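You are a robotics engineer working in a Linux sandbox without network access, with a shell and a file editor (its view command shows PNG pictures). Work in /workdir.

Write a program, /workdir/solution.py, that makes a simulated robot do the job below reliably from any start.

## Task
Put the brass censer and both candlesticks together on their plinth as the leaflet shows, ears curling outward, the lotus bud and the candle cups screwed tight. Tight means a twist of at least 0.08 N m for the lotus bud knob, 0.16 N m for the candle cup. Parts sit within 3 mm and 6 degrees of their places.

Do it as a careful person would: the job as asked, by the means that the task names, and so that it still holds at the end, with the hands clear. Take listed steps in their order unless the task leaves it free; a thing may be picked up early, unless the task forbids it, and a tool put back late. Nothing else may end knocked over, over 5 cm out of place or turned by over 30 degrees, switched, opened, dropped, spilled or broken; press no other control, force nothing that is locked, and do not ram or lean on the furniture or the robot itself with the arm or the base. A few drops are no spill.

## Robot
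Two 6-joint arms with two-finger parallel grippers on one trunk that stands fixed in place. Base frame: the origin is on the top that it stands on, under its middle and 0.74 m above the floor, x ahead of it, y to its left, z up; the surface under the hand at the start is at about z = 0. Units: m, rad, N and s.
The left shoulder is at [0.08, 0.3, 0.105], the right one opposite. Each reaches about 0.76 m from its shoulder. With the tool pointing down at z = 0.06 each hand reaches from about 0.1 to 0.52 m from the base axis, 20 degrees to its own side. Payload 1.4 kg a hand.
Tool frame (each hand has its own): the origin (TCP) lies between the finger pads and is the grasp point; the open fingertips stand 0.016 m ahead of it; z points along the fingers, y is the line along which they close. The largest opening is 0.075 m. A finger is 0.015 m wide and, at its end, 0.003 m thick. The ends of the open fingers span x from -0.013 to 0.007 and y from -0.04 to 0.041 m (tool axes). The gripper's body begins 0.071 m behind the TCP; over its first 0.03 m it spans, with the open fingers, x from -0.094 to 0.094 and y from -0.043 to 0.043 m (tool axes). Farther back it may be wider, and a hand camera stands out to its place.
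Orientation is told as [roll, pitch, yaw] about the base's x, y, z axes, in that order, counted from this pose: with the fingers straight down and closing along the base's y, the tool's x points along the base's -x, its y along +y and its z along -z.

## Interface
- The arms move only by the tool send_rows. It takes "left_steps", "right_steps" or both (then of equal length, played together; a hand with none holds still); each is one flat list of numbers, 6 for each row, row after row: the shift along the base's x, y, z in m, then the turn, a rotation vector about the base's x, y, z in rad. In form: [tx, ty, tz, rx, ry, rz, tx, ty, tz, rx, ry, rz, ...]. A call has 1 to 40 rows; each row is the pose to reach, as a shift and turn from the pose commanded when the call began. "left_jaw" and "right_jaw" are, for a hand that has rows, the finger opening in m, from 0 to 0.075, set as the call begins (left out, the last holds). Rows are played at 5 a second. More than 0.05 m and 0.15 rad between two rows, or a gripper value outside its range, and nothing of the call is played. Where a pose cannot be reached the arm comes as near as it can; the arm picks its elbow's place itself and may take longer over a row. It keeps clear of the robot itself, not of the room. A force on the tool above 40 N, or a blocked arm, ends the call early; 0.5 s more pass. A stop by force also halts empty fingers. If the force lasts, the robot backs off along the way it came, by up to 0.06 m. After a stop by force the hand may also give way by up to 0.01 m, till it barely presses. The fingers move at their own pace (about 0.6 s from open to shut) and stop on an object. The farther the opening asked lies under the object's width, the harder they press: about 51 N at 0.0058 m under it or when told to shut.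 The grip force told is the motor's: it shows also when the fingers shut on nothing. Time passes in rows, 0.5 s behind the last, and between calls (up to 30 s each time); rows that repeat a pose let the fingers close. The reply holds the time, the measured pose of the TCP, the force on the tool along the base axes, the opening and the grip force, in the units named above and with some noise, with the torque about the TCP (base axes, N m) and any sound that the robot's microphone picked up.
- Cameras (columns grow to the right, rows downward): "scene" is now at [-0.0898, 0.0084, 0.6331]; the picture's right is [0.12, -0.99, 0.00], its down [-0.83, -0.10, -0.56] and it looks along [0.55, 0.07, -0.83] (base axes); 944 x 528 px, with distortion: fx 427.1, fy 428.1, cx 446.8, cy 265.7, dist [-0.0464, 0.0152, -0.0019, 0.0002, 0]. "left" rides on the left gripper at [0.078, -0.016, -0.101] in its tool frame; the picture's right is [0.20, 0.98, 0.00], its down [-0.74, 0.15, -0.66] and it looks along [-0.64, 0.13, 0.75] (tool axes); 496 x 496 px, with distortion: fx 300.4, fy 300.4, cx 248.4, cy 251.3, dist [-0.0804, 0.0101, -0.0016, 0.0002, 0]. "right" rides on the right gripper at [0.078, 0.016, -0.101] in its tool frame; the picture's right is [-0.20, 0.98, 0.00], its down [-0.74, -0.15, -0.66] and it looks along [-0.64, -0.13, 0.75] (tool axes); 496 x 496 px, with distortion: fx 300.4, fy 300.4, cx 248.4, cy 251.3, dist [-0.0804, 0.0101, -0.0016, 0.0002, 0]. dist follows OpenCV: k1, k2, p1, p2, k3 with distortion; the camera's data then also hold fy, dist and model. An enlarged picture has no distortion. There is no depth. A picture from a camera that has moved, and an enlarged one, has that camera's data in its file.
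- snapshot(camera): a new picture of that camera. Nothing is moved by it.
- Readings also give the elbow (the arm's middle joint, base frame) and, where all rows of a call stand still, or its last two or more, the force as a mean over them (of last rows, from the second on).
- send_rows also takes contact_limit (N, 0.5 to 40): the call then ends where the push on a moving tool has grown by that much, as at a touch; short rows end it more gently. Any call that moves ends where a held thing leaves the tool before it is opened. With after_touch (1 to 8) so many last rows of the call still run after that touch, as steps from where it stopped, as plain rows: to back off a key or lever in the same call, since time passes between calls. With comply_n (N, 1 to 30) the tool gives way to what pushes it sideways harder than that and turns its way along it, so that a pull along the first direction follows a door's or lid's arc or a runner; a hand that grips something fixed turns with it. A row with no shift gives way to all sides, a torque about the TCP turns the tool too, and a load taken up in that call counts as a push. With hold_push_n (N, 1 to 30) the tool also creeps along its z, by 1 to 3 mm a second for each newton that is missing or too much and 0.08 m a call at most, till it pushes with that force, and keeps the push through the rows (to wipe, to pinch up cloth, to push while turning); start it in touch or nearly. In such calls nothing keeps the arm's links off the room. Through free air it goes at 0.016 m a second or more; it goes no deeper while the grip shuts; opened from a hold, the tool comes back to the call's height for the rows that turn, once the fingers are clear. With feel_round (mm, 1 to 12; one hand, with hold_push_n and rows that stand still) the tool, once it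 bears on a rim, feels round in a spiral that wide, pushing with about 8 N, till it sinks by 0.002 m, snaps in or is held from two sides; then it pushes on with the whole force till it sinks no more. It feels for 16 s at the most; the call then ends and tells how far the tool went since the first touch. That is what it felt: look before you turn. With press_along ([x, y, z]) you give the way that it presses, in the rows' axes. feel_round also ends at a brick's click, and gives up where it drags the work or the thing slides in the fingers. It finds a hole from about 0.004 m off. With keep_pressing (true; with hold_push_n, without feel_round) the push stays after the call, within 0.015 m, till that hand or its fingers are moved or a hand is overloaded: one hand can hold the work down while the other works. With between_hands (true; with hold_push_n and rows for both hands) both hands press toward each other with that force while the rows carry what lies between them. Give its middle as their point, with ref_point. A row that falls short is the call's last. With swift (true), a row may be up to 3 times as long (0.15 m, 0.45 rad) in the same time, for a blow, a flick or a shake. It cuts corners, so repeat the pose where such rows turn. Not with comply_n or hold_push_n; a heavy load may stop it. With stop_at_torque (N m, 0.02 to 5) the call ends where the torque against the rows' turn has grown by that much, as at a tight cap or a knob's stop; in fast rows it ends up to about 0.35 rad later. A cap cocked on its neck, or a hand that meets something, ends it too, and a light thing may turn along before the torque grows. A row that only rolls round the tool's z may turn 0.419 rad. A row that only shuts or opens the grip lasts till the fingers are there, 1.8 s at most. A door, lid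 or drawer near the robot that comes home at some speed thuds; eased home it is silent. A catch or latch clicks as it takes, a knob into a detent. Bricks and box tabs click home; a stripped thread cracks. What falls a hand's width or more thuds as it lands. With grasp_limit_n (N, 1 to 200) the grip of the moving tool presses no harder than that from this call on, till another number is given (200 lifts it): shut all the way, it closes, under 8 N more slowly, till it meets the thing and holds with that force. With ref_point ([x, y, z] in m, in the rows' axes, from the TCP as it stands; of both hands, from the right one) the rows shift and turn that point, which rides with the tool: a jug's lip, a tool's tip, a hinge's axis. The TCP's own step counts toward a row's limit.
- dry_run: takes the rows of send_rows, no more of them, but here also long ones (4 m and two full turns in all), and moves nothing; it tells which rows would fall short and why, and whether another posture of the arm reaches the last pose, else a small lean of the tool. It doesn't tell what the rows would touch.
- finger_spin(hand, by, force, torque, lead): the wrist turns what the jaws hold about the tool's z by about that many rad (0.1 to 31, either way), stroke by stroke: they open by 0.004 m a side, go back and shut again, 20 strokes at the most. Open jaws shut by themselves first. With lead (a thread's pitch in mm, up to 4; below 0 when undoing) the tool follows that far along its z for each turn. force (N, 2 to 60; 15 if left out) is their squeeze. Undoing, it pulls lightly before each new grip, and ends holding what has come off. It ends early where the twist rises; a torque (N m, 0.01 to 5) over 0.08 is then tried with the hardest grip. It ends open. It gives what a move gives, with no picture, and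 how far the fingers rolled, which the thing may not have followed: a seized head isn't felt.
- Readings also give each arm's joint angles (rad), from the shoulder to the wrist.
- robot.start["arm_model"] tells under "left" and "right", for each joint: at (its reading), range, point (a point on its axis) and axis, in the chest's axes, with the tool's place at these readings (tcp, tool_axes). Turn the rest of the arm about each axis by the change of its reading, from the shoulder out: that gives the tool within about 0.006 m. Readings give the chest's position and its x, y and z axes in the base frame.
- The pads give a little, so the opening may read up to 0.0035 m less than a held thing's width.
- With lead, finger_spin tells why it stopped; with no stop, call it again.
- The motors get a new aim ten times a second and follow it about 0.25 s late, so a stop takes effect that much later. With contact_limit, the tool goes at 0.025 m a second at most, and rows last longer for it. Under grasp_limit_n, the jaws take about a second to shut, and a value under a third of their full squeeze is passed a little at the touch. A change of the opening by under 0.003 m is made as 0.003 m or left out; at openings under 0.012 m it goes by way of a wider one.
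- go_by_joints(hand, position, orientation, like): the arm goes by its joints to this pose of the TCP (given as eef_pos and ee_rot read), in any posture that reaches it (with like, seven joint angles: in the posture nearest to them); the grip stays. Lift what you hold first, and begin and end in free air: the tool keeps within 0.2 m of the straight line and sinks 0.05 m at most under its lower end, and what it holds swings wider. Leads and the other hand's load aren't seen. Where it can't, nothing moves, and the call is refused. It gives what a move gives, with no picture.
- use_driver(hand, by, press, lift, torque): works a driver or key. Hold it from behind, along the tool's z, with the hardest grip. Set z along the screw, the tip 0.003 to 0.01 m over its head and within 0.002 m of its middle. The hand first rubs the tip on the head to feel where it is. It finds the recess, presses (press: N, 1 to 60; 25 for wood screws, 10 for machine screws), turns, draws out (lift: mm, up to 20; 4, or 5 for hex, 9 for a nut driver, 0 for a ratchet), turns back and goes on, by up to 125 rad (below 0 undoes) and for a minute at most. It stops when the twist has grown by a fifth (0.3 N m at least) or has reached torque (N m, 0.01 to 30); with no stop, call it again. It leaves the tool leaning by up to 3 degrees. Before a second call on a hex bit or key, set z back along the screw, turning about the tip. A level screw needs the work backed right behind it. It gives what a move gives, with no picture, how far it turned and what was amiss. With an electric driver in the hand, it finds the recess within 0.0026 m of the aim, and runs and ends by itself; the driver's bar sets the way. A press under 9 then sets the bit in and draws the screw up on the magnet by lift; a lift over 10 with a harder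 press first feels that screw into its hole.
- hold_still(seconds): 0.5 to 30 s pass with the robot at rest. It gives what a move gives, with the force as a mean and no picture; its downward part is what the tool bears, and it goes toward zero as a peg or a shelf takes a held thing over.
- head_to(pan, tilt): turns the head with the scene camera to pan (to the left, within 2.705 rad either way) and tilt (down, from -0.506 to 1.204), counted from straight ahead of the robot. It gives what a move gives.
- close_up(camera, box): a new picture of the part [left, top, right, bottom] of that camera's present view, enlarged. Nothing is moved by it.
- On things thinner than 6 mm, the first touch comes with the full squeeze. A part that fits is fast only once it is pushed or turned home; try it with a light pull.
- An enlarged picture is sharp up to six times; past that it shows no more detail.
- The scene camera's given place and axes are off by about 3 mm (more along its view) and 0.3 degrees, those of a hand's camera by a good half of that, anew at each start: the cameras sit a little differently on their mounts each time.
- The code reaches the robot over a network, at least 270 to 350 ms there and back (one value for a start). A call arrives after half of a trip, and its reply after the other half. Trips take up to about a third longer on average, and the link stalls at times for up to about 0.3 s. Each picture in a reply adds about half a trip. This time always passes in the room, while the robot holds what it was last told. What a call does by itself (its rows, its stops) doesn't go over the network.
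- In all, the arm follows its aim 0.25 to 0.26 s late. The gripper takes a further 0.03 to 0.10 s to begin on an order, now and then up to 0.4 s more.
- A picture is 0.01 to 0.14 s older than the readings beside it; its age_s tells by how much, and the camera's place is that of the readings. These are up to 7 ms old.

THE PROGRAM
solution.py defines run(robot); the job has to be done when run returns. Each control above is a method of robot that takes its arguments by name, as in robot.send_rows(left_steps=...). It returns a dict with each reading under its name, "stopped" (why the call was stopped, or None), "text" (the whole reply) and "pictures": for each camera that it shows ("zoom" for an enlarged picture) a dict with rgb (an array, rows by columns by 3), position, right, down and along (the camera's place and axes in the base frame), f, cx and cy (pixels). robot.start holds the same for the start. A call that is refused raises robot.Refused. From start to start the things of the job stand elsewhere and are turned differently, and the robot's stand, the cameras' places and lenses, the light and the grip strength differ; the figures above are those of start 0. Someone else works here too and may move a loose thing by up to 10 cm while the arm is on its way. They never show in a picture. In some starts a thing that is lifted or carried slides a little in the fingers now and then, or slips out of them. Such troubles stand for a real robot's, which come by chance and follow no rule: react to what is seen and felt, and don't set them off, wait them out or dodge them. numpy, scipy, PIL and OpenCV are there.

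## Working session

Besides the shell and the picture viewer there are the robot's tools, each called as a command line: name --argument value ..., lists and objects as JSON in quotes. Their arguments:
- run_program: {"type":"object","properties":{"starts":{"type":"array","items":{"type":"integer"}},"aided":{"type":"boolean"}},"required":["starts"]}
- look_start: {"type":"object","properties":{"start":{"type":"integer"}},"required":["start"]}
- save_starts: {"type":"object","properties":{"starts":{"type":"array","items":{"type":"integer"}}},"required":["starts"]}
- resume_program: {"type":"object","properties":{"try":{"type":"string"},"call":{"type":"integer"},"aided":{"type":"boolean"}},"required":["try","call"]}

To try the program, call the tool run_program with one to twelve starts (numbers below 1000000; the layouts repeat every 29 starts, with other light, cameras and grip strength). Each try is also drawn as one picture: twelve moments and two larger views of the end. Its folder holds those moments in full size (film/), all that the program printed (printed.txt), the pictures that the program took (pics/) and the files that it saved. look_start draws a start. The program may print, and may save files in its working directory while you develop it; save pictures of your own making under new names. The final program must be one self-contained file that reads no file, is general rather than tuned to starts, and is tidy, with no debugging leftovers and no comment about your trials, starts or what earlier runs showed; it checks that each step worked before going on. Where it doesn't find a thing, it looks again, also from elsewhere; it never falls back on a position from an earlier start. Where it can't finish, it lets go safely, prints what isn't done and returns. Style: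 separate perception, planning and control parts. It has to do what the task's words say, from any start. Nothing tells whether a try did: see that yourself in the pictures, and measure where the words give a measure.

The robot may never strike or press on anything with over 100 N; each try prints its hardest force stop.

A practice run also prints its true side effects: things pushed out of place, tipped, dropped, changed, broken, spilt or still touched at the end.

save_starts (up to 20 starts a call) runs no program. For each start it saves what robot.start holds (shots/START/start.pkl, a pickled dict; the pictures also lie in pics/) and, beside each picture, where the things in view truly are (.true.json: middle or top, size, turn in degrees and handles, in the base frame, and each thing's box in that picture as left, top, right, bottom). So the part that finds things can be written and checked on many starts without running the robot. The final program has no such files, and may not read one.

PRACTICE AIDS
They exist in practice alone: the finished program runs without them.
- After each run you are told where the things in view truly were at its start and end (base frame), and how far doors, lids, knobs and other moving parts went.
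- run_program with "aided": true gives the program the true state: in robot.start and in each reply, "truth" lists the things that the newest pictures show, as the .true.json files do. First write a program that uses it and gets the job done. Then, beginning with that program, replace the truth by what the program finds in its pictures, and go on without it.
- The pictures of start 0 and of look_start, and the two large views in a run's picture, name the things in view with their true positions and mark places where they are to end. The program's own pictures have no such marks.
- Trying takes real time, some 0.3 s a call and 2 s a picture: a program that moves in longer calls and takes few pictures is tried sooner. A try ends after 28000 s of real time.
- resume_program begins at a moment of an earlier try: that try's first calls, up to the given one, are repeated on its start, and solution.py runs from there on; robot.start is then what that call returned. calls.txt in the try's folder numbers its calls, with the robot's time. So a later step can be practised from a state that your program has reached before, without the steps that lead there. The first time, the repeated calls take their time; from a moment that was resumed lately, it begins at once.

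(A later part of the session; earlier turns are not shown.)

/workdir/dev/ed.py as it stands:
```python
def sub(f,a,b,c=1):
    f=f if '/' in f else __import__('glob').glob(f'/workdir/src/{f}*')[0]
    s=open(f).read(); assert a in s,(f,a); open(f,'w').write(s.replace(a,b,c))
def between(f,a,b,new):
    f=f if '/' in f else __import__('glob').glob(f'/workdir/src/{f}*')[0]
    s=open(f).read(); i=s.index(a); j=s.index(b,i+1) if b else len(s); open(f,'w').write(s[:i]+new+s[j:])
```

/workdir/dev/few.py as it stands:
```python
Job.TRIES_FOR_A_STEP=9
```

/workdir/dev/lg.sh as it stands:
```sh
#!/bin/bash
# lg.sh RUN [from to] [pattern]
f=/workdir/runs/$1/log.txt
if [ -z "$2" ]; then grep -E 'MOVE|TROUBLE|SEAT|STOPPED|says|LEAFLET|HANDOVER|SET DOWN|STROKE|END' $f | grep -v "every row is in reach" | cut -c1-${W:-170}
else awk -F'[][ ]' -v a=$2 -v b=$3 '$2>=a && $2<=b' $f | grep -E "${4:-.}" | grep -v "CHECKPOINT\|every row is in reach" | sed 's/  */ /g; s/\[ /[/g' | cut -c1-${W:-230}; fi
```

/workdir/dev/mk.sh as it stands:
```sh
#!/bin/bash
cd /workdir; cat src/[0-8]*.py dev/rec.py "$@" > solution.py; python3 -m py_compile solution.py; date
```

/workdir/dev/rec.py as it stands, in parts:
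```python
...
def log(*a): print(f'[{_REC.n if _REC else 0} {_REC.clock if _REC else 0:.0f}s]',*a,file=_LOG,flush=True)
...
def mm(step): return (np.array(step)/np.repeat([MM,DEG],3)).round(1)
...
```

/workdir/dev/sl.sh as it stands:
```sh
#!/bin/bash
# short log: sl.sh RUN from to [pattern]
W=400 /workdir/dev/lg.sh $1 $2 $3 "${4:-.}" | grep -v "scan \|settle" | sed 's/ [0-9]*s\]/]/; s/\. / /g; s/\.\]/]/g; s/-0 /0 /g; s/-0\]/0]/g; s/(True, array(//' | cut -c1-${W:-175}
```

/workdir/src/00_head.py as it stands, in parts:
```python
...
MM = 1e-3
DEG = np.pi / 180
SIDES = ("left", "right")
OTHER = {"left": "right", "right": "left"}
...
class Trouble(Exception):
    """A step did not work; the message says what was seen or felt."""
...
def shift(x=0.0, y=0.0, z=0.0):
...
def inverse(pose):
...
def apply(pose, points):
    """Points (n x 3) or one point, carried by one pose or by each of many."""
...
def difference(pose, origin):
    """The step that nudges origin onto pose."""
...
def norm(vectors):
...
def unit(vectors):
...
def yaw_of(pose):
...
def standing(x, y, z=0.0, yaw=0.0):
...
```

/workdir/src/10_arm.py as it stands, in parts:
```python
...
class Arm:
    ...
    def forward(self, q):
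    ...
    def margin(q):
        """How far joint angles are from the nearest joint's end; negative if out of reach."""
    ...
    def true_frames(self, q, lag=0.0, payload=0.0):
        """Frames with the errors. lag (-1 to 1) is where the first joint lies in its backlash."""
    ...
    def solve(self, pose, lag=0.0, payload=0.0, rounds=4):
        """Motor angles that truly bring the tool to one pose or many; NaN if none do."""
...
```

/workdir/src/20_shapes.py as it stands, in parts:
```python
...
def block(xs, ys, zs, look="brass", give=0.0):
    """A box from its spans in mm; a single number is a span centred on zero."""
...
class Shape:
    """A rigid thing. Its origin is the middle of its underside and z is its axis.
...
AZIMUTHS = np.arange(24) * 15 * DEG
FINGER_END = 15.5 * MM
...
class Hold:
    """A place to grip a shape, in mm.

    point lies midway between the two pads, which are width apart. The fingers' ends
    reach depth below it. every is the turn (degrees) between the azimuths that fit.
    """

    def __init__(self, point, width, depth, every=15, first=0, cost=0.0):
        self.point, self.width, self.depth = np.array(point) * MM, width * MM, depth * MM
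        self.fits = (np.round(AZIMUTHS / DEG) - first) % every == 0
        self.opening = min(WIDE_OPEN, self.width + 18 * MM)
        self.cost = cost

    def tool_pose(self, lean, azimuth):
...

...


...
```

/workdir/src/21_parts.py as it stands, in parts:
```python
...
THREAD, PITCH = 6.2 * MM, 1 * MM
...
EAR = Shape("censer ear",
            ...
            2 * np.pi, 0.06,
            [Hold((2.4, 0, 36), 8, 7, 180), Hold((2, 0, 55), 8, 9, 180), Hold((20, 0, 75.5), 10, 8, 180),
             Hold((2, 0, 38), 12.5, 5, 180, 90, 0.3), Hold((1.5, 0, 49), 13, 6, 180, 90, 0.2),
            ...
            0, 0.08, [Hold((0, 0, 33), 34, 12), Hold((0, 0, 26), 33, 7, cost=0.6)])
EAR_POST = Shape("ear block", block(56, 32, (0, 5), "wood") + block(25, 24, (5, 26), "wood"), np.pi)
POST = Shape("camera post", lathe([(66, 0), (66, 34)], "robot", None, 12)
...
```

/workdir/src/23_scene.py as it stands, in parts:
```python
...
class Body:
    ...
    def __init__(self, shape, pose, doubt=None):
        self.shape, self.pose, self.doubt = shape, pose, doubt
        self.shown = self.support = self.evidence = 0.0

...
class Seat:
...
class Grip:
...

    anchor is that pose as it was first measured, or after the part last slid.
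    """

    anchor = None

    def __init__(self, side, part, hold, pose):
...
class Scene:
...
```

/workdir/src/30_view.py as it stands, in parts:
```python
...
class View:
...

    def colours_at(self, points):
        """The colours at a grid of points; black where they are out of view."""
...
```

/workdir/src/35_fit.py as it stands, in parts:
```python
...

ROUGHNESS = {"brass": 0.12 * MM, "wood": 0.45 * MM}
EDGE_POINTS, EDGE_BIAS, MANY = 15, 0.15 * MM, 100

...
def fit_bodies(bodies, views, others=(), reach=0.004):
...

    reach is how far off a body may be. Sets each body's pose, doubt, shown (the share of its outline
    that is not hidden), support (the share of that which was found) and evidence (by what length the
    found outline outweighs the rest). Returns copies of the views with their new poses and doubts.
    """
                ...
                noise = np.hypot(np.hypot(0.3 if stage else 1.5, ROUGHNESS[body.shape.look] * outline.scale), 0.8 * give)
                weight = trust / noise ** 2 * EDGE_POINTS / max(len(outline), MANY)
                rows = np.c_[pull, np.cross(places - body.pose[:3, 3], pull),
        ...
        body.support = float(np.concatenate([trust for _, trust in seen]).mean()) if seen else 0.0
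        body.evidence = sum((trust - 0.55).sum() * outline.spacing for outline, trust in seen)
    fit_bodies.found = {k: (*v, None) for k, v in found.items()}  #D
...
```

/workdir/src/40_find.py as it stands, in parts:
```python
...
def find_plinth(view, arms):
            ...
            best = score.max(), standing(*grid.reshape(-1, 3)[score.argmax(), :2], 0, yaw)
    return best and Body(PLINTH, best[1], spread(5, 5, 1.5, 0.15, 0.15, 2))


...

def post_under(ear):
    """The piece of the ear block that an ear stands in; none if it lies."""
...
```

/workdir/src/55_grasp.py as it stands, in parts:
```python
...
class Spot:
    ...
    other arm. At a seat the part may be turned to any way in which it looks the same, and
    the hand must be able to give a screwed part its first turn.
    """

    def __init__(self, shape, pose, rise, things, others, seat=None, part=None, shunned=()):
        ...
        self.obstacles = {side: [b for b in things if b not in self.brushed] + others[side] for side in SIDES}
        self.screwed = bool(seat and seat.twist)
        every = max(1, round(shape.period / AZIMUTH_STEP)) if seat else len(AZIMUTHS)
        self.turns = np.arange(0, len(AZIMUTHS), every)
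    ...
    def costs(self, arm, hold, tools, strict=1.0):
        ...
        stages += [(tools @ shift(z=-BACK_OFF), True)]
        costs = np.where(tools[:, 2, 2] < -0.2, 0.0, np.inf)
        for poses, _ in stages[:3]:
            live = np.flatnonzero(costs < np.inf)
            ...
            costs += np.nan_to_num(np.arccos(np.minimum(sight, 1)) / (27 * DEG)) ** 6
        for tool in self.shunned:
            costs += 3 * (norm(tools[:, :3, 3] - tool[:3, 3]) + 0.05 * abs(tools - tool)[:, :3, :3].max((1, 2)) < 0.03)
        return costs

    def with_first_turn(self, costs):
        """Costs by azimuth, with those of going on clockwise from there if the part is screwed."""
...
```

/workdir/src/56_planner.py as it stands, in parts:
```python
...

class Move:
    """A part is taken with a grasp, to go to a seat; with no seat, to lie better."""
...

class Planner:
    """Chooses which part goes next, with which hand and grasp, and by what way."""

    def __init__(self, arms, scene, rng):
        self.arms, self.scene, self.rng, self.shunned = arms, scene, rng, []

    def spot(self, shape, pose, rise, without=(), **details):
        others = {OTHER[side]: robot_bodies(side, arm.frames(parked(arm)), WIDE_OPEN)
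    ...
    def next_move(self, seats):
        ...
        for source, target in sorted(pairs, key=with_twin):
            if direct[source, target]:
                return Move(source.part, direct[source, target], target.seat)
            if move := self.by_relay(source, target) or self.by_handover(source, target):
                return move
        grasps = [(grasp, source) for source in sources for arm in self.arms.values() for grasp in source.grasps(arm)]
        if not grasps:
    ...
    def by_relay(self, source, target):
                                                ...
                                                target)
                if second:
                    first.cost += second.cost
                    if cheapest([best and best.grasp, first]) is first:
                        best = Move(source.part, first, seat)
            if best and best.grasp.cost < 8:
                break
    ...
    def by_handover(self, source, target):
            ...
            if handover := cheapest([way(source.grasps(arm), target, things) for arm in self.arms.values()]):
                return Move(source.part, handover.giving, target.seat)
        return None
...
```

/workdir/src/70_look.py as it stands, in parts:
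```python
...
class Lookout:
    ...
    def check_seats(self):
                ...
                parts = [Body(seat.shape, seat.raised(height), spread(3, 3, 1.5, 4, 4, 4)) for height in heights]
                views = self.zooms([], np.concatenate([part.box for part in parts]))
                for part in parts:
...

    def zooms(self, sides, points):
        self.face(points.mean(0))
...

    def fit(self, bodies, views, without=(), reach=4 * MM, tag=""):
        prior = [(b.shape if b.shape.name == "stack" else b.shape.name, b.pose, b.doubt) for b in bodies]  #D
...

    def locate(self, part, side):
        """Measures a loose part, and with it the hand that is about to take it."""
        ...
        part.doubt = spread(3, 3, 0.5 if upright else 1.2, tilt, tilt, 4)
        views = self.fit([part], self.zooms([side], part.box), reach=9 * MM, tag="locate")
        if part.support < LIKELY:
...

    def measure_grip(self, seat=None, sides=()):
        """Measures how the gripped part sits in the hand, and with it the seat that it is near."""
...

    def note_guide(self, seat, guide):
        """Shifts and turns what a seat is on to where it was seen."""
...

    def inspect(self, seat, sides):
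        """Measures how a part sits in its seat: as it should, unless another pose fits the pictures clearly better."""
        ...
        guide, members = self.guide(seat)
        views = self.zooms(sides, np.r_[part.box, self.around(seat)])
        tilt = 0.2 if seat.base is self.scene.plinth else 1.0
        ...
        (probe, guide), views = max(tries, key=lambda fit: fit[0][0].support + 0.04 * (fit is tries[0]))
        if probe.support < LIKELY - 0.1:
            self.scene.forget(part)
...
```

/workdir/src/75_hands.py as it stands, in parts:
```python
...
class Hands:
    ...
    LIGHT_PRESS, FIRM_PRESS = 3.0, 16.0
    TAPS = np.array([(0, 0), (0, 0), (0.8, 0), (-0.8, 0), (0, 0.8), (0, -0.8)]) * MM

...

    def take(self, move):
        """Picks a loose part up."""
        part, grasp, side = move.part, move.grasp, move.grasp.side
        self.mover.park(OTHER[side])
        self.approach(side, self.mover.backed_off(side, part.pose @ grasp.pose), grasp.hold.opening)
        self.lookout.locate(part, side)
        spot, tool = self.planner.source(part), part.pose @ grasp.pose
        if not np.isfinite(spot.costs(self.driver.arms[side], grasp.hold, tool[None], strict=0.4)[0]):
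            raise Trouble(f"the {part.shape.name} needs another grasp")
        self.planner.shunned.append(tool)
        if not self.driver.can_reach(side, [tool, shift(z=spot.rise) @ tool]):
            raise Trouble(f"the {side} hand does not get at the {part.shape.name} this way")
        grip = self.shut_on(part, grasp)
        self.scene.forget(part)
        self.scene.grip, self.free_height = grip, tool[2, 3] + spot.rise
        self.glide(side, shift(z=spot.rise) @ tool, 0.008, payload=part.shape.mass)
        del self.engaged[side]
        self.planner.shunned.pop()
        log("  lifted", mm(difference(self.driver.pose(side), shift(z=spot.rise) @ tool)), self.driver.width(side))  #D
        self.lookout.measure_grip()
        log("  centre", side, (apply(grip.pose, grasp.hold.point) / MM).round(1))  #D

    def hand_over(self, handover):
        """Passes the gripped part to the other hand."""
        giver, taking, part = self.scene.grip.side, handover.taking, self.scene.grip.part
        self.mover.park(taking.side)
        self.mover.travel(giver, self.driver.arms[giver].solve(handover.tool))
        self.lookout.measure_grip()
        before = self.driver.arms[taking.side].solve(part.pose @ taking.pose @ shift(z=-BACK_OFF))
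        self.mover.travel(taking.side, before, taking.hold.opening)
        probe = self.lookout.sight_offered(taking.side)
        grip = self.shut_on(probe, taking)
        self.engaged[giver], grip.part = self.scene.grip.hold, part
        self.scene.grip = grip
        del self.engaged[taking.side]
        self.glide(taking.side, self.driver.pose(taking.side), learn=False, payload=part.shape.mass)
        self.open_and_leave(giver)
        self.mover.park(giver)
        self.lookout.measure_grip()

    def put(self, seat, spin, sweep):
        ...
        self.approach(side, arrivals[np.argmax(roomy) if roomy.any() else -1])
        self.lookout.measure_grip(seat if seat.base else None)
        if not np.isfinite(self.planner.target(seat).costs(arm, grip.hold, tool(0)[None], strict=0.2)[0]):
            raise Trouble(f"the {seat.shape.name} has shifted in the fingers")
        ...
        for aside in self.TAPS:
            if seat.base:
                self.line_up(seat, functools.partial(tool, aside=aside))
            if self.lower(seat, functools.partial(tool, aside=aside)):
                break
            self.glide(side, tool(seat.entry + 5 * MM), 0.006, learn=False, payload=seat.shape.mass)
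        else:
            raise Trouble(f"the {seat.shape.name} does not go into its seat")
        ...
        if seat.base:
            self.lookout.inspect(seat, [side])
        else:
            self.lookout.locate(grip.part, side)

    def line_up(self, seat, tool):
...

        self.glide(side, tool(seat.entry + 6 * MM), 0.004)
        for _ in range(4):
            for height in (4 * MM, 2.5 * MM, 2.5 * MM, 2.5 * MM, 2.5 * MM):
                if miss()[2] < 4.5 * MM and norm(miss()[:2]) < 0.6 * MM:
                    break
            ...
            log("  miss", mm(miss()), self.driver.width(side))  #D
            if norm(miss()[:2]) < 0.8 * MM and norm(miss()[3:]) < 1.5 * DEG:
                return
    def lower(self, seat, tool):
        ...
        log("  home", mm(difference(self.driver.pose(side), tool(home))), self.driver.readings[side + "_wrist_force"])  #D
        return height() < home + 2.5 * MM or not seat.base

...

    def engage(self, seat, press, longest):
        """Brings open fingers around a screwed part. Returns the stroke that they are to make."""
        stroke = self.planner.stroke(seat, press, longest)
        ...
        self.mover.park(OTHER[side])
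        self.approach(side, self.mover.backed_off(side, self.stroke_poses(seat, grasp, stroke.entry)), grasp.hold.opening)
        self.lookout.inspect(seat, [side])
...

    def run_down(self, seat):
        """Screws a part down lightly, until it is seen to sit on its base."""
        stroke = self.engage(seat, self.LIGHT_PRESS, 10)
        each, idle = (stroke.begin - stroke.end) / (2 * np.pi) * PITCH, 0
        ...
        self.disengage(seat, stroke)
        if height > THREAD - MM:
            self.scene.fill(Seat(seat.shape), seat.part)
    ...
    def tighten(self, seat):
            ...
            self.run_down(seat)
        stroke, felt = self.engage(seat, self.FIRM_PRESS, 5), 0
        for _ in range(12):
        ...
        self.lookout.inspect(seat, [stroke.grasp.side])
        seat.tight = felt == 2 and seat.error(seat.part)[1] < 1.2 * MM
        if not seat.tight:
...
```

```bash
cd /workdir && cp -r src /tmp/src_bak1 && python3 - <<'E'
exec(open('dev/ed.py').read())
sub('35','EDGE_POINTS, EDGE_BIAS, MANY = 15, 0.15 * MM, 100','EDGE_BIAS = 0.2 * MM\nEDGE_POINTS = 6')
sub('35','max(len(outline), MANY)','max(len(outline), 100)')
sub('35','"brass": 0.12 * MM','"brass": 0.16 * MM')
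sub('35','''        body.evidence = sum(''','''        body.count = sum(len(outline) for outline, _ in seen)
        body.evidence = sum(''')
sub('35','''Sets each body's pose, doubt, shown (the share of its outline
    that is not hidden), support (the share of that which was found) and evidence (by what length the
    found outline outweighs the rest). Returns''','''Sets each body's pose, doubt, shown (the share of its outline
    that is not hidden), count (of the points on that), support (the share of them that was found) and
    evidence (by what length the found outline outweighs the rest). Returns''')
sub('23','self.shown = self.support = self.evidence = 0.0','self.shown = self.count = self.support = self.evidence = 0.0')
# holds
sub('20','''    reach depth below it. every is the turn (degrees) between the azimuths that fit.
    """

    def __init__(self, point, width, depth, every=15, first=0, cost=0.0):''','''    reach depth below it. every is the turn (degrees) between the azimuths that fit.
    At a slanted hold the pads turn the part a little as they shut.
    """

    def __init__(self, point, width, depth, every=15, cost=0.0, slanted=False):''')
sub('20','(np.round(AZIMUTHS / DEG) - first) % every == 0','(np.round(AZIMUTHS / DEG) - 90 * slanted) % every == 0')
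sub('20','        self.cost = cost\n','        self.cost, self.slanted = cost, slanted\n')
between('21','            [Hold((2.4, 0, 36)','FOOT = ','''            [Hold((2.4, 0, 36), 8, 7, 180), Hold((2, 0, 55), 8, 9, 180, 0.2), Hold((20, 0, 75.5), 10, 8, 180, 1.0),
             Hold((2, 0, 38), 12.5, 5, 180, 1.5, True), Hold((1.5, 0, 49), 13, 6, 180, 1.7, True),
             Hold((1.5, 0, 49), 13, 2.5, 180, 2.0, True)])
''')
# spots
sub('55','''    the hand must be able to give a screwed part its first turn.
''','''    the hand must be able to give a screwed part its first turn. shunned are the hands and tool
    poses with which something went wrong before.
''')
sub('55','''        self.screwed = bool(seat and seat.twist)
''','''        self.screwed, self.snug = bool(seat and seat.twist), bool(part and post_under(part))
''')
sub('55','''        costs = np.where(tools[:, 2, 2] < -0.2, 0.0, np.inf)
''','''        costs = np.where((tools[:, 2, 2] < -0.2) & (not (self.snug and hold.slanted)), 0.0, np.inf)
''')
between('55','        for tool in self.shunned:','        return costs\n\n    def with_first','''        for side, tool in self.shunned:
            if side == arm.side:
                apart = norm(tools[:, :3, 3] - tool[:3, 3])
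                costs += 1.0 * (apart < 0.04) + 3 * (apart + 0.05 * abs(tools - tool)[:, :3, :3].max((1, 2)) < 0.03)
''')
# planner
between('56','class Move:','class Planner:','''def best_watch(arm, lens, mount, width, subjects, rival, busy, scene, rng):
    """The posture in which an idle hand's camera best shows some bodies; None if none does.

    It is to look level, and across the sight of the other hand's camera at rival. busy has the
    other arm's bodies in each posture that it is to take; the first is the one to see past.
    """
    point, things = subjects[0].pose[:3, 3], scene.things(subjects)
    q = rng.uniform([-1.5, -1.0, 0.6, -0.6, 0.3, -1.9], [2.4, 1.3, 2.8, 1.45, 2.8, 1.9], (40000, 6))
    tools = arm.forward(q)
    local, sights = apply(inverse(tools @ mount), point), point - apply(tools, mount[:3, 3])
    merits = (norm(np.cross(unit(sights), unit(point - rival))) * norm(unit(sights)[:, :2])
              / (1 + (norm(sights) / 0.45) ** 4))
    merits *= ((norm(local[:, :2]) < 0.6 * local[:, 2]) & (norm(tools[:, :2, 3] - point[:2]) > 0.13)
               & (tools[:, 2, 3] > 0.1) & (tools[:, 2, 2] < -0.3) & (tools[:, 0, 3] > 0.05))
    kept = np.argsort(-merits * rng.uniform(0.3, 1, len(q)))[:400]
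    kept = kept[merits[kept] > 0]
    kept = kept[clearance(arm, q[kept], width, things + subjects + sum(busy, []), floor=scene.floor()) > 0.034][:40]
    choices = [(0.03, None)]
    for index in kept:
        frames = arm.true_frames(q[index])
        view = lens.zoomed(frames[6] @ mount, point, 0.16)
        others = subjects + things + busy[0] + robot_bodies(arm.side, frames, width)[:3]
        outlines = [Outline(view, body, [other for other in others if other is not body], 120) for body in subjects]
        shares = [min(1.0, 1.4 * len(outline) / outline.whole) for outline in outlines]
        choices.append((merits[index] * shares[0] * shares[1] ** 0.5, q[index]))
    return max(choices, key=lambda choice: choice[0])[1]


class Move:
    """A part is taken with a grasp, to go to a seat; with no seat, to lie better."""

    def __init__(self, part, grasp, seat, cost=0.0):
        self.part, self.grasp, self.seat, self.cost, self.tries = part, grasp, seat, cost, 0


''')
sub('56','scene.things(subjects)\n    q = rng.uniform([-1.5','things\n    q = rng.uniform([-1.5')
sub('56','    point, things = subjects[0].pose[:3, 3], things\n','    point = subjects[0].pose[:3, 3]\n')
sub('56','subjects, rival, busy, scene, rng):','subjects, things, rival, busy, floor, rng):')
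sub('56','sum(busy, []), floor=scene.floor())','sum(busy, []), floor=floor)')
sub('56','''    """Chooses which part goes next, with which hand and grasp, and by what way."""
''','''    """Chooses which part goes next, with which hand and grasp, and by what way."""

    EASY, DETOUR = 7.0, 3.0
''')
between('56','            if direct[source, target]:\n','        grasps = [(grasp, source)','''            grasp = direct[source, target]
            move = grasp and Move(source.part, grasp, target.seat, grasp.cost)
            if not move or move.cost > self.EASY:
                move = cheapest([move, self.by_relay(source, target) or self.by_handover(source, target)])
            if move:
                return move
''')
between('56','                if second:\n','        return best\n','''                if second:
                    best = cheapest([best, Move(source.part, first, seat, first.cost + second.cost + self.DETOUR)])
            if best and best.cost < self.EASY + self.DETOUR:
                break
''')
sub('56','return Move(source.part, handover.giving, target.seat)','return Move(source.part, handover.giving, target.seat, handover.cost + self.DETOUR)')
sub('30','''    def colours_at(self''','''    def zoomed(self, pose, point, span):
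        """This lens at another pose, enlarged to show about span (m) around a point."""
        view, local = copy.copy(self), apply(inverse(pose), point)
        view.pose, view.distortion, view.focal = pose, np.zeros(5), self.size * local[2] / span
        view.centre = self.size / 2 - view.focal * local[:2] / local[2]
        return view

    def colours_at(self''')
# lookout
between('70','    def zooms(self','    def fit(self','''    def zooms(self, points):
        """Enlarged pictures of points, from the head and from each hand that has them before its camera."""
        middle = points.mean(0)
        self.face(middle)
        cameras = [side for side in SIDES if norm(self.driver.pose(side)[:3, 3] - middle) < 0.6]
        views = [self.driver.close_up(camera, points, 0.009) for camera in ["scene", *cameras]]
        return [view for view in views if view]

    def watch(self, seat, part, side, tools):
        """Poses the idle arm to show a part at its seat from the side, clear of the other at all its tool poses."""
        driver, idle, arm = self.driver, OTHER[side], self.driver.arms[side]
        busy = [robot_bodies(side, arm.frames(q, arm.true_links), driver.width(side))
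                for q in [*arm.solve(np.array(tools)), driver.q[side]] if np.isfinite(q).all()]
        guide, members = self.guide(seat)
        posture = best_watch(driver.arms[idle], driver.wide_view(idle), driver.rig.mounts[idle], driver.width(idle),
                             [part, guide], self.scene.things([seat.part, *members]),
                             apply(tools[0], driver.rig.mounts[side][:3, 3]), busy, self.scene.floor(), self.rng)
        log("  watch", idle, None if posture is None else (driver.arms[idle].forward(posture)[:3, 3] - seat.pose[:3, 3]).round(2))  #D
        if posture is not None:
            with contextlib.suppress(Trouble):
                self.mover.travel(idle, posture)

''')
sub('70','self.zooms([], np.concatenate','self.zooms(np.concatenate')
sub('70','def locate(self, part, side):','def locate(self, part):')
sub('70','self.zooms([side], part.box), reach=9','self.zooms(part.box), reach=9')
between('70','    def measure_grip(self','    def note_guide(self','''    def measure_grip(self, seat=None):
        """Measures how the gripped part sits in the hand, and with it the seat that it is near.

        It is taken to sit as before, unless it fits the pictures clearly better as having slid or swung.
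        """
        grip = self.scene.grip
        part, tool = grip.part, self.driver.pose(grip.side)
        part.pose = tool @ grip.pose
        views = self.zooms(np.r_[part.box, self.around(seat)] if seat else part.box)
        guide, members = self.guide(seat) if seat else (None, [])
        fits = []
        for body in grip_guesses(grip, tool):
            bodies = [body] + ([copy.copy(guide)] if seat else [])
            fitted = self.fit(bodies, views, [part] + members, tag="grip")
            fits.append((body.support - 1.5 / (body.count + 5) + 0.06 * (not fits), bodies, fitted))
            if max(fit[0] for fit in fits) > SURE + 0.05 - 0.06 * (len(fits) > 2):
                break
        merit, bodies, views = best = max(fits, key=lambda fit: fit[0])
        if merit < LIKELY + 0.08:
            raise Trouble(f"the {part.shape.name} cannot be made out in the hand")
        self.driver.adopt(views)
        part.pose = bodies[0].pose
        grip.pose = inverse(self.driver.pose(grip.side)) @ part.pose
        self.driver.load_point[grip.side] = apply(grip.pose, part.shape.centre)
        if grip.anchor is None or best is not fits[0] or bodies[0].count > grip.anchored_by:
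            grip.anchor, grip.anchored_by = grip.pose, bodies[0].count
        if seat:
            self.note_guide(seat, bodies[1])

    def block_hangs(self, grip):
        """Whether the tenon of a lifted ear is seen to be still in wood."""
        tenon = Body(TENON, self.driver.pose(grip.side) @ grip.pose)
        hands = [body for body in self.blockers() if body.shape.look == "robot"]
        shares = np.array([brass_shown(view, [tenon], hands)[0] for view in self.zooms(tenon.box)])
        log("  tenon", shares.round(2).tolist())  #D
        return shares[:, 0] @ shares[:, 2] > 0.6 * max(shares[:, 0].sum(), 0.3)

    def sight_offered(self, side):
        """The gripped part as the other hand sees it."""
        part = self.scene.grip.part
        probe = Body(part.shape, part.pose, spread(1.5, 1.5, 1.5, 0.5, 0.5, 0.5))
        view = self.driver.close_up(side, part.box, 0.009)
        views = self.fit([probe], [view] if view else [], [part], 6 * MM, "offered")
        if probe.support < LIKELY:
            raise Trouble(f"the {side} hand does not see the {part.shape.name}")
        self.driver.adopt(views)
        return probe

''')
sub('70','def inspect(self, seat, sides):','def inspect(self, seat):')
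sub('70','self.zooms(sides, np.r_','self.zooms(np.r_')
sub('70','if probe.support < LIKELY - 0.1:','if probe.support < LIKELY + 0.03:')
sub('21','EAR_POST = ','TENON = Shape("tenon", block(8, 6.5, (3, 18)))\nEAR_POST = ')
sub('23','''    anchor is that pose as it was first measured, or after the part last slid.
    """

    anchor = None
''','''    anchor is that pose as it was best measured, by anchored_by outline points, since the part last slid.
    """

    anchor, anchored_by = None, 0
''')
sub('40','def post_under(ear):','''def grip_guesses(grip, tool):
    """A gripped part as it may sit in the hand: as before, and then ever farther slid down and swung."""
    shape, pinch = grip.part.shape, tool @ shift(z=FINGER_END / 2)
    give = 4.0 if grip.hold.slanted else 1.2

    def guess(pose, doubt, sinking):
        carry = lever(pinch, pose[:3, 3])
        body = Body(shape, pose, carry @ doubt @ carry.T + spread(0, 0, sinking, 0, 0, 0))
        body.hand = grip.side
        return body

    pose = tool @ grip.pose
    if grip.anchor is None:
        yield guess(pose, spread(0.9, 0.5, 0.9, give, 1.5, give), 0.8)
    else:
        yield guess(tool @ grip.anchor, spread(0.5, 0.4, 0.5, 0.8, 1.2, 0.8), 0.6)
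    farthest = min(apply(pose, shape.corners)[:, 2].max() - pinch[2, 3] + 0.012, 0.05)
    drops = np.arange(0, max(farthest, 0.007), 0.006)
    ways = [(drop, 1, 0) for drop in drops] + [(0, axis, 7 * sign) for axis in (0, 2) for sign in (-1, 1) if give > 2]
    for drop, axis, swing in ways + [(drop, 1, swing) for swing in (-9, 9, -20, 20, -33, 33) for drop in drops[:3]]:
        yield guess(shift(z=-drop) @ pinch @ turn(axis, swing * DEG) @ inverse(pinch) @ pose,
                    spread(2, 0.6, 2, give, 4, give), 2.5)


def post_under(ear):''')
# hands
sub('75','''    TAPS = np.array([(0, 0), (0, 0), (0.8, 0), (-0.8, 0), (0, 0.8), (0, -0.8)]) * MM''','''    TAPS = np.array([(0, 0), (0, 0), (1.1, 0), (-1.1, 0), (0, 1.1), (0, -1.1)]) * MM''')
between('75','    def take(self','    def hand_over(self','''    def take(self, move):
        """Picks a loose part up."""
        part, grasp, side = move.part, move.grasp, move.grasp.side
        self.mover.park(OTHER[side])
        with self.planner.trying(side, part.pose @ grasp.pose):
            self.approach(side, self.mover.backed_off(side, part.pose @ grasp.pose), grasp.hold.opening)
            self.lookout.locate(part)
            spot, tool = self.planner.source(part), part.pose @ grasp.pose
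            if not np.isfinite(spot.costs(self.driver.arms[side], grasp.hold, tool[None], strict=0.4)[0]):
                raise Trouble(f"the {part.shape.name} needs another grasp")
            if not self.driver.can_reach(side, [tool, shift(z=spot.rise) @ tool]):
                raise Trouble(f"the {side} hand does not get at the {part.shape.name} this way")
            grip = self.shut_on(part, grasp)
            self.scene.forget(part)
            self.scene.grip, self.free_height = grip, tool[2, 3] + spot.rise
            self.glide(side, shift(z=spot.rise) @ tool, 0.008, payload=part.shape.mass)
            if spot.snug:
                self.shed_block(grip, spot, tool)
            del self.engaged[side]
        log("  lifted", mm(difference(self.driver.pose(side), shift(z=spot.rise) @ tool)), self.driver.width(side))  #D
        self.lookout.measure_grip()

    def shed_block(self, grip, spot, tool):
        """If the light block has come up with an ear, sets it down again and rocks the ear out of it."""
        side, mouth = grip.side, standing(*spot.pose[:2, 3], EAR_POST.high[2] / 2, yaw_of(spot.pose))
        for rocking in 3 * DEG, 6 * DEG, None:
            if not self.lookout.block_hangs(grip):
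                return
            self.glide(side, tool, 0.006, learn=False)
            if rocking:
                heights = np.arange(0, 0.024, 0.0008)
                angles = rocking * np.sin(heights / 0.0008 * np.pi / 3)
                lifts = np.array([shift(z=height) for height in heights])
                poses = lifts @ mouth @ turn(0, angles) @ turn(1, angles / 2) @ inverse(mouth) @ tool
                arm = self.driver.arms[side]
                self.mover.check(side, self.driver.trace(side, poses[arm.margin(arm.solve(poses)) > 0]))
                self.glide(side, shift(z=spot.rise) @ tool, 0.008)
        grip.part.pose = spot.pose
        self.scene.fill(Seat(EAR), grip.part)
        raise Trouble("the ear sticks in its block")

''')
sub('75','''        self.open_and_leave(giver)
        self.mover.park(giver)
        self.lookout.measure_grip()
''','''        self.open_and_leave(giver)
        self.lookout.measure_grip()
''')
sub('75','''        self.lookout.measure_grip(seat if seat.base else None)
''','''        if seat.base:
            ways = [tool(seat.entry + 3 * MM), tool(0), tool(0) @ shift(z=-BACK_OFF)]
            ways += [seat.pose @ turn(2, spin - share * sweep) @ inverse(grip.pose) for share in (0.5, 1) if seat.twist]
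            self.lookout.watch(seat, Body(seat.shape, ways[0] @ grip.pose), side, ways)
        self.lookout.measure_grip(seat if seat.base else None)
''')
sub('75','''            self.lookout.inspect(seat, [side])
        else:
            self.lookout.locate(grip.part, side)''','''            self.lookout.inspect(seat)
        else:
            self.lookout.locate(grip.part)''')
sub('75','''        self.glide(side, tool(seat.entry + 6 * MM), 0.004)
        for _ in range(4):''','''        play = 1.3 * MM if seat.base is self.scene.plinth else 0.8 * MM
        self.glide(side, tool(seat.entry + 6 * MM), 0.004)
        for _ in range(4):''')
sub('75','norm(miss()[:2]) < 0.6 * MM','norm(miss()[:2]) < 0.75 * play')
sub('75','norm(miss()[:2]) < 0.8 * MM','norm(miss()[:2]) < play')
sub('75','        return height() < home + 2.5 * MM or not seat.base','        return -5 * MM < height() - home < 2.5 * MM or not seat.base')
between('75','        self.approach(side, self.mover.backed_off(side, self.stroke_poses','    def run_down','''        tools = self.stroke_poses(seat, grasp, np.r_[stroke.entry, np.linspace(stroke.begin, stroke.end, 4)])
        with self.planner.trying(side, tools[0]):
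            self.approach(side, self.mover.backed_off(side, tools[0]), grasp.hold.opening)
            self.lookout.watch(seat, seat.part, side, tools)
            self.lookout.inspect(seat)
            self.enter(grasp, self.stroke_poses(seat, grasp, stroke.entry))
            yield stroke
            self.come_round(seat, stroke, stroke.entry)
            self.open_and_leave(side)

''')
sub('75','''    def engage(self, seat, press, longest):
        """Brings open fingers around a screwed part. Returns the stroke that they are to make."""''','''    @contextlib.contextmanager
    def around(self, seat, press, longest):
        """Keeps open fingers around a screwed part for a while; gives the stroke that they are to make."""''')
between('75','        stroke = self.engage(seat, self.LIGHT_PRESS, 10)','        if height > THREAD - MM:','''        with self.around(seat, self.LIGHT_PRESS, 10) as stroke:
            each, idle = (stroke.begin - stroke.end) / (2 * np.pi) * PITCH, 0
            while (height := seat.error(seat.part)[1]) > 0.5 * MM and idle < 2:
                count = int(min(6, np.ceil(height / each)))
                for _ in range(count):
                    self.come_round(seat, stroke, stroke.begin)
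                    self.turn(seat, stroke.grasp, stroke.begin, stroke.end, self.LIGHT_PRESS * (1 + idle))
                self.come_round(seat, stroke, stroke.entry)
                self.lookout.inspect(seat)
                idle += height - seat.error(seat.part)[1] < 0.3 * count * each
''')
between('75','        stroke, felt = self.engage','        seat.tight = felt','''        felt = 0
        with self.around(seat, self.FIRM_PRESS, 5) as stroke:
            for _ in range(12):
                self.come_round(seat, stroke, stroke.begin)
                held = self.turn(seat, stroke.grasp, stroke.begin, stroke.end, self.FIRM_PRESS, 1.3 * seat.twist)
                felt = felt + 1 if held else 0
                if felt == 2:
                    self.come_round(seat, stroke, stroke.begin)
                    self.turn(seat, stroke.grasp, stroke.begin, stroke.end, self.FIRM_PRESS, 2.2 * seat.twist)
                    break
        self.lookout.inspect(seat)
''')
sub('56','''    def spot(self, shape''','''    @contextlib.contextmanager
    def trying(self, side, tool):
        """Shuns a hand's tool pose from now on if there is trouble with it."""
        self.shunned.append((side, tool))
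        yield
        self.shunned.pop()

    def spot(self, shape''')
E
dev/mk.sh dev/few.py; sed -n '/def best_stroke/,/^class/p' src/55_grasp.py | head -5; W=150 dev/sl.sh 022_start2 482 660 "turn|SEAT|STROKE|TROUBLE" | awk 'NR%1==0' | cut -c1-140 | tail -42
```

```text
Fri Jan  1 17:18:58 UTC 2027
def best_stroke(arm, spot, press, longest):
    """The best stroke of one arm that can press down with press (N), of longest steps at most."""
    hold, grasps = spot.shape.holds[0], spot.shape.grasps[0]
    tools = (spot.pose @ grasps).reshape(-1, 4, 4)
    q = arm.solve(tools, rounds=2)
[490] SEAT lotus bud [0.3 6 0.2] 0.2
[490] STROKE left 3.0 23 [270 330 225] 4.5
[495] SEAT lotus bud [0.3 6.2 0.4] 0.4
[500] turn 3.0 None 330 225 0 [-2 0.2 6.5] 0.4 None [-1.2, -2.1, 3.1] [0.02, 0.0, 0.04] 0.0235
[504] turn 3.0 None 330 225 0 [-1 1 5.1] 0.3 None [-2.2, -2.8, 0.8] [-0.09, 0.05, 0.08] 0.0231
[508] turn 3.0 None 330 225 0 [-1.6 1.3 4.6] 0.3 None [0.6, 0.2, 4.6] [0.03, -0.01, 0.03] 0.0235
[512] turn 3.0 None 330 225 1 [-1.4 1.4 4.9] 0.2 None [-0.1, -0.9, 5.0] [-0.05, 0.11, 0.03] 0.0231
[516] turn 3.0 None 330 225 0 [-1.2 1.2 4.7] 0.5 None [-2.4, -2.0, 0.4] [0.05, -0.13, 0.1] 0.0235
[520] turn 3.0 None 330 225 0 [-1.9 0.5 4.5] 0.6 None [-0.2, -0.4, 4.1] [-0.09, 0.14, 0.02] 0.0231
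[524] SEAT lotus bud [0.2 4.2 0.4] 0.4
[527] turn 3.0 None 330 225 0 [-0.9 0.4 3.5] 0.2 None [-1.4, -1.4, 1.6] [0.11, -0.07, 0.05] 0.0235
[531] turn 3.0 None 330 225 0 [-1.3 0.6 4.4] 0.0 None [-1.6, -1.6, 3.4] [-0.09, 0.07, 0.03] 0.0231
[535] turn 3.0 None 330 225 0 [-1.4 -0.1 3.6] 0.3 None [-0.1, -1.7, 1.9] [0.07, 0.01, 0.03] 0.0235
[539] turn 3.0 None 330 225 0 [-0.7 0.6 2.9] 0.2 None [-0.3, -1.9, 1.3] [0.1, 0.03, 0.03] 0.0231
[543] turn 3.0 None 330 225 0 [-1.5 0.1 2.9] 0.2 None [-1.7, -2.1, 1.6] [0.03, -0.04, 0.07] 0.0235
[547] turn 3.0 None 330 225 0 [-0.5 -0.2 2.2] 0.1 None [-2.1, -2.4, 0.6] [0.08, -0.12, 0.07] 0.0231
[551] SEAT lotus bud [0.1 2.4 0.4] 0.4
[554] turn 3.0 None 330 225 0 [-1.5 -0.5 2.2] 0.1 None [-1.9, -2.0, 1.0] [0.0, -0.09, 0.03] 0.0235
[558] turn 3.0 None 330 225 0 [-1.2 -0.1 1.4] 0.1 None [-0.5, -3.1, 3.2] [0.08, 0.05, 0.08] 0.0231
[562] turn 3.0 None 330 225 0 [-1.4 -0.5 2.1] 0.4 None [-1.5, -2.7, 0.5] [-0.04, 0.0, 0.05] 0.0234
[566] turn 3.0 None 330 225 0 [-0.9 -0.1 1 ] 0.2 None [-0.1, -2.4, 0.9] [0.06, -0.07, 0.04] 0.0233
[570] turn 3.0 None 330 225 0 [-0.8 -0.3 0.6] 0.1 None [-2.5, -1.8, -0.7] [0.05, -0.12, 0.04] 0.0235
[574] turn 3.0 None 330 225 0 [-0.8 -0.8 0.2] 0.1 None [1.4, -0.7, 2.8] [0.08, -0.03, 0.01] 0.0231
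[578] SEAT lotus bud [0.1 0.8 0.3] 0.3
[581] turn 3.0 None 330 225 0 [-1.2 -0.5 0.9] 0.3 None [-1.0, -2.2, 0.5] [0.06, 0.02, 0.02] 0.0234
[585] turn 3.0 None 330 225 0 [-1.2 -0.2 0 ] 0.4 None [-1.7, -3.0, 0.5] [0.08, -0.08, 0.06] 0.0233
[589] turn 3.0 None 330 225 0 [-2.3 -0.9 -0.2] 0.4 None [0.2, -2.0, 0.4] [-0.01, 0.07, 0.1] 0.0233
[593] SEAT lotus bud [0.3 0.3 0.6] 0.6
[597] STROKE left 16.0 23 [270 315 240] 5.7
[602] SEAT lotus bud [0.5 0.6 0.8] 0.8
[607] turn 16.0 0.10400000000000001 315 240 1 [-1.4 -1.6 -0.1] 0.5 None [-0.4, -1.4, 14.6] [0.07, -0.24, 0.14] 0.0231
[611] turn 16.0 0.10400000000000001 315 240 1 [-1.6 -2.2 -0.1] 0.6 None [0.4, -1.6, 14.1] [0.07, -0.25, 0.15] 0.0231
[616] turn 16.0 0.10400000000000001 315 240 74 [-1.9 -1.4 -1.3] 1.0 stopped in row 3 (left hand): the torque grew by the amount asked; the c
[619] turn 16.0 0.10400000000000001 315 240 1 [-2.3 -3.4 -0.5] 0.7 None [-0.3, -1.5, 16.3] [-0.06, -0.11, 0.23] 0.0231
[624] turn 16.0 0.10400000000000001 315 240 74 [-0.3 -2.2 -1.2] 0.6 stopped in row 2 (left hand): the torque grew by the amount asked; the c
[627] turn 16.0 0.10400000000000001 315 240 1 [-2.2 -2.3 -2.1] 0.4 None [-0.5, -2.4, 13.6] [0.06, -0.17, 0.13] 0.0233
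[631] turn 16.0 0.10400000000000001 315 240 1 [-2 -2.9 -0.6] 0.8 None [-0.6, -2.2, 12.8] [0.15, -0.21, 0.21] 0.0235
[635] turn 16.0 0.10400000000000001 315 240 1 [-1.9 -3.5 1.2] 1.0 None [-1.3, -1.4, 15.3] [-0.07, -0.14, 0.18] 0.0231
[640] turn 16.0 0.10400000000000001 315 240 74 [-0.9 -2.1 -1.3] 0.5 stopped in row 2 (left hand): the torque grew by the amount asked; the c
[644] turn 16.0 0.10400000000000001 315 240 72 [-1.2 -2.5 -1.3] 1.1 stopped in row 3 (left hand): the torque grew by the amount asked; the c
[647] turn 16.0 0.17600000000000002 315 240 1 [-2.4 -3.5 -1.5] 0.7 None [-0.7, -2.7, 13.7] [-0.06, -0.12, 0.17] 0.0233
[654] SEAT lotus bud [0.2 0.4 0.4] 0.4
```

```bash
cd /workdir; ls; wc -l src/* solution.py; ls dev; cat dev/mk.sh; cat dev/few.py; cat dev/rec.py
```

```text
__pycache__
cache
dev
pics
runs
shots
solution.py
src
start0
   125 src/00_head.py
   145 src/10_arm.py
   172 src/20_shapes.py
    64 src/21_parts.py
    55 src/22_hand.py
   157 src/23_scene.py
   293 src/30_view.py
   258 src/35_fit.py
   204 src/40_find.py
   152 src/50_plan.py
   229 src/55_grasp.py
   207 src/56_planner.py
   307 src/60_drive.py
   351 src/70_look.py
   302 src/75_hands.py
   123 src/80_job.py
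  3214 solution.py
  6358 total
an.py
an2.py
ba.py
cal_test.py
carve.py
carve_show.py
e1.py
ed.py
few.py
fit_test.py
kin.py
lg.sh
lib.py
mk.sh
mont.py
off.py
ofl.py
plan_ck.py
plan_test.py
r1.py
rec.py
refine.py
s1.py
s2.py
s3.py
selfc.py
servo.py
sl.sh
sv.py
t1.py
t2.py
t3.py
t4.py
t5.py
tour.py
#!/bin/bash
cd /workdir; cat src/[0-8]*.py dev/rec.py "$@" > solution.py; python3 -m py_compile solution.py; date
Job.TRIES_FOR_A_STEP=9
import pickle, time, traceback
np.set_printoptions(precision=4,suppress=True,linewidth=200)
_LOG=open('log.txt','w')
_REC=None
def log(*a): print(f'[{_REC.n if _REC else 0} {_REC.clock if _REC else 0:.0f}s]',*a,file=_LOG,flush=True)
class Recorder:
    def __init__(s,robot):
        global _REC; _REC=s
        s._r=robot; s.start=robot.start; s.Refused=robot.Refused; s.n=0; s.f=open('rec.pkl','wb'); s.truth=robot.start.get('truth'); s.clock=0
    def __getattr__(s,name):
        def f(**k):
            r=getattr(s._r,name)(**k); s.n+=1; s.clock=r.get('clock',s.clock)
            if r.get('truth'): s.truth=r['truth']
            pickle.dump(dict(n=s.n,name=name,args=k,reply={a:b for a,b in r.items() if a!='pictures'},npic=len(r['pictures'])),s.f); s.f.flush()
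            extra=[l for l in r['text'].split('\n') if not l.startswith(('left_','right_','chest','clock','head pan','truth')) and 'joints allow' not in l]
            if r['stopped'] or (extra and name not in('snapshot','close_up')): log(name,'STOPPED' if r['stopped'] else 'says',r['stopped'],extra)
            return r
        return f
_VF=open('views.pkl','wb')
def keep(tag,view,**k):
    pickle.dump(dict(tag=tag,n=getattr(view,'n',_REC.n),camera=view.camera,pose=view.pose,q=view.q,lag=view.lag,**k),_VF); _VF.flush()
import io
_SHAPES=lambda:{s.name:s for s in list(PARTS)+[PLINTH,EAR_POST,POST]}
class _P(pickle.Pickler):
    def persistent_id(s,o):
        if isinstance(o,Shape) and o.name in _SHAPES(): return ('shape',o.name)
        if isinstance(o,Recorder): return ('robot',)
        if isinstance(o,Hold):
            for sh in PARTS:
                if o in sh.holds: return ('hold',sh.name,sh.holds.index(o))
        if isinstance(o,View): return ('none',)
        if isinstance(o,np.ndarray) and o.ndim==3 and o.dtype==np.uint8: return ('img',o.shape)
class _U(pickle.Unpickler):
    def find_class(s,m,n): return globals()[n] if m=='solution_x' else super().find_class(m,n)
    def persistent_load(s,p): return _SHAPES()[p[1]] if p[0]=='shape' else _SHAPES()[p[1]].holds[p[2]] if p[0]=='hold' else _REC if p[0]=='robot' else np.zeros(p[1],np.uint8) if p[0]=='img' else None
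def checkpoint(o,tag=''):
    import sys,types
    m=sys.modules.setdefault('solution_x',types.ModuleType('solution_x'))
    for k,c in list(globals().items()):
        if isinstance(c,type) and c.__module__==__name__ or isinstance(c,type) and c.__module__=='solution_x': c.__module__='solution_x'; setattr(m,k,c)
    log('CHECKPOINT',_REC.n,tag); f=open(f'ck_{_REC.n}.pkl','wb'); _P(f).dump(o); f.close()
def restore(run,n):
    import glob
    o=_U(open(glob.glob(f'/workdir/runs/{run}')[0]+f'/ck_{n}.pkl','rb')).load(); return o
def mm(step): return (np.array(step)/np.repeat([MM,DEG],3)).round(1)

_view_of=Driver.view_of
def _vo(s,picture,camera):
    v=_view_of(s,picture,camera); v.n=_REC.n; return v
Driver.view_of=_vo
def truth_error(b):
    c=[np.array(t['centre']) for t in _REC.truth or [] if b.shape.name in t['name']]
    if not c: return ''
    e=min((b.middle-p for p in c),key=norm)
    return f'ERR{(e/MM).round(1)}' if norm(e)<0.03 else ''
def log_fit(L,tag,bodies,views,fitted,prior,without,reach):
    d=L.driver; found=fit_bodies.found
    pri=[(([(p.corners,p.look,p.give,p.round) for p in n.pieces] if not isinstance(n,str) else n),p,c) for n,p,c in prior]
    pickle.dump(dict(tag='fit',what=tag,n=_REC.n,views=[(v.n,v.camera,v.pose) for v in views],doubts=[v.doubt for v in views],hands=[b.hand for b in bodies],prior=pri,post=[b.pose for b in bodies],support=[b.support for b in bodies],reach=reach,
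        others=[(b.shape.name,b.pose) for b in L.blockers([*bodies,*without]) if b.shape.look!='robot'],frames={s:d.frames(s) for s in SIDES},widths={s:d.width(s) for s in SIDES},gains=d.rig.gains),_VF); _VF.flush()
    def S(a): return np.array2string(a,separator=' ',max_line_width=200).replace('  ',' ').replace('  ',' ')
    log('  ',tag,' | '.join(f"{b.shape.name[-5:]} {S(mm(difference(b.pose,p[1])))} {b.support:.2f} "+','.join(f'{len(found[k][0])}:{found[k][1].mean():.2f}' for k in found if k[1]==i)+' '+truth_error(b) for i,(b,p) in enumerate(zip(bodies,prior))),
        *[f'cam{S(mm(difference(w.pose,v.pose))[:3])}' for v,w in zip(views,fitted) if v.camera!='scene'])
def after_survey(job):
    sc=job.scene; checkpoint(job,'survey')
    L=[b for b in sc.fixtures if b.shape.name=='leaflet']
    log('LEAFLET',[(b.pose[:3,3].round(3),round(yaw_of(b.pose)/DEG),b.shape.low.round(3),b.shape.high.round(3)) for b in L],'MISSING',[s.name for s in sc.missing()])
    if L and _REC.truth:
        P=apply(L[0].pose,L[0].shape.corners); job.lookout.face(P.mean(0),200); keep('leaflet',job.driver.close_up('scene',P,0.0))
```

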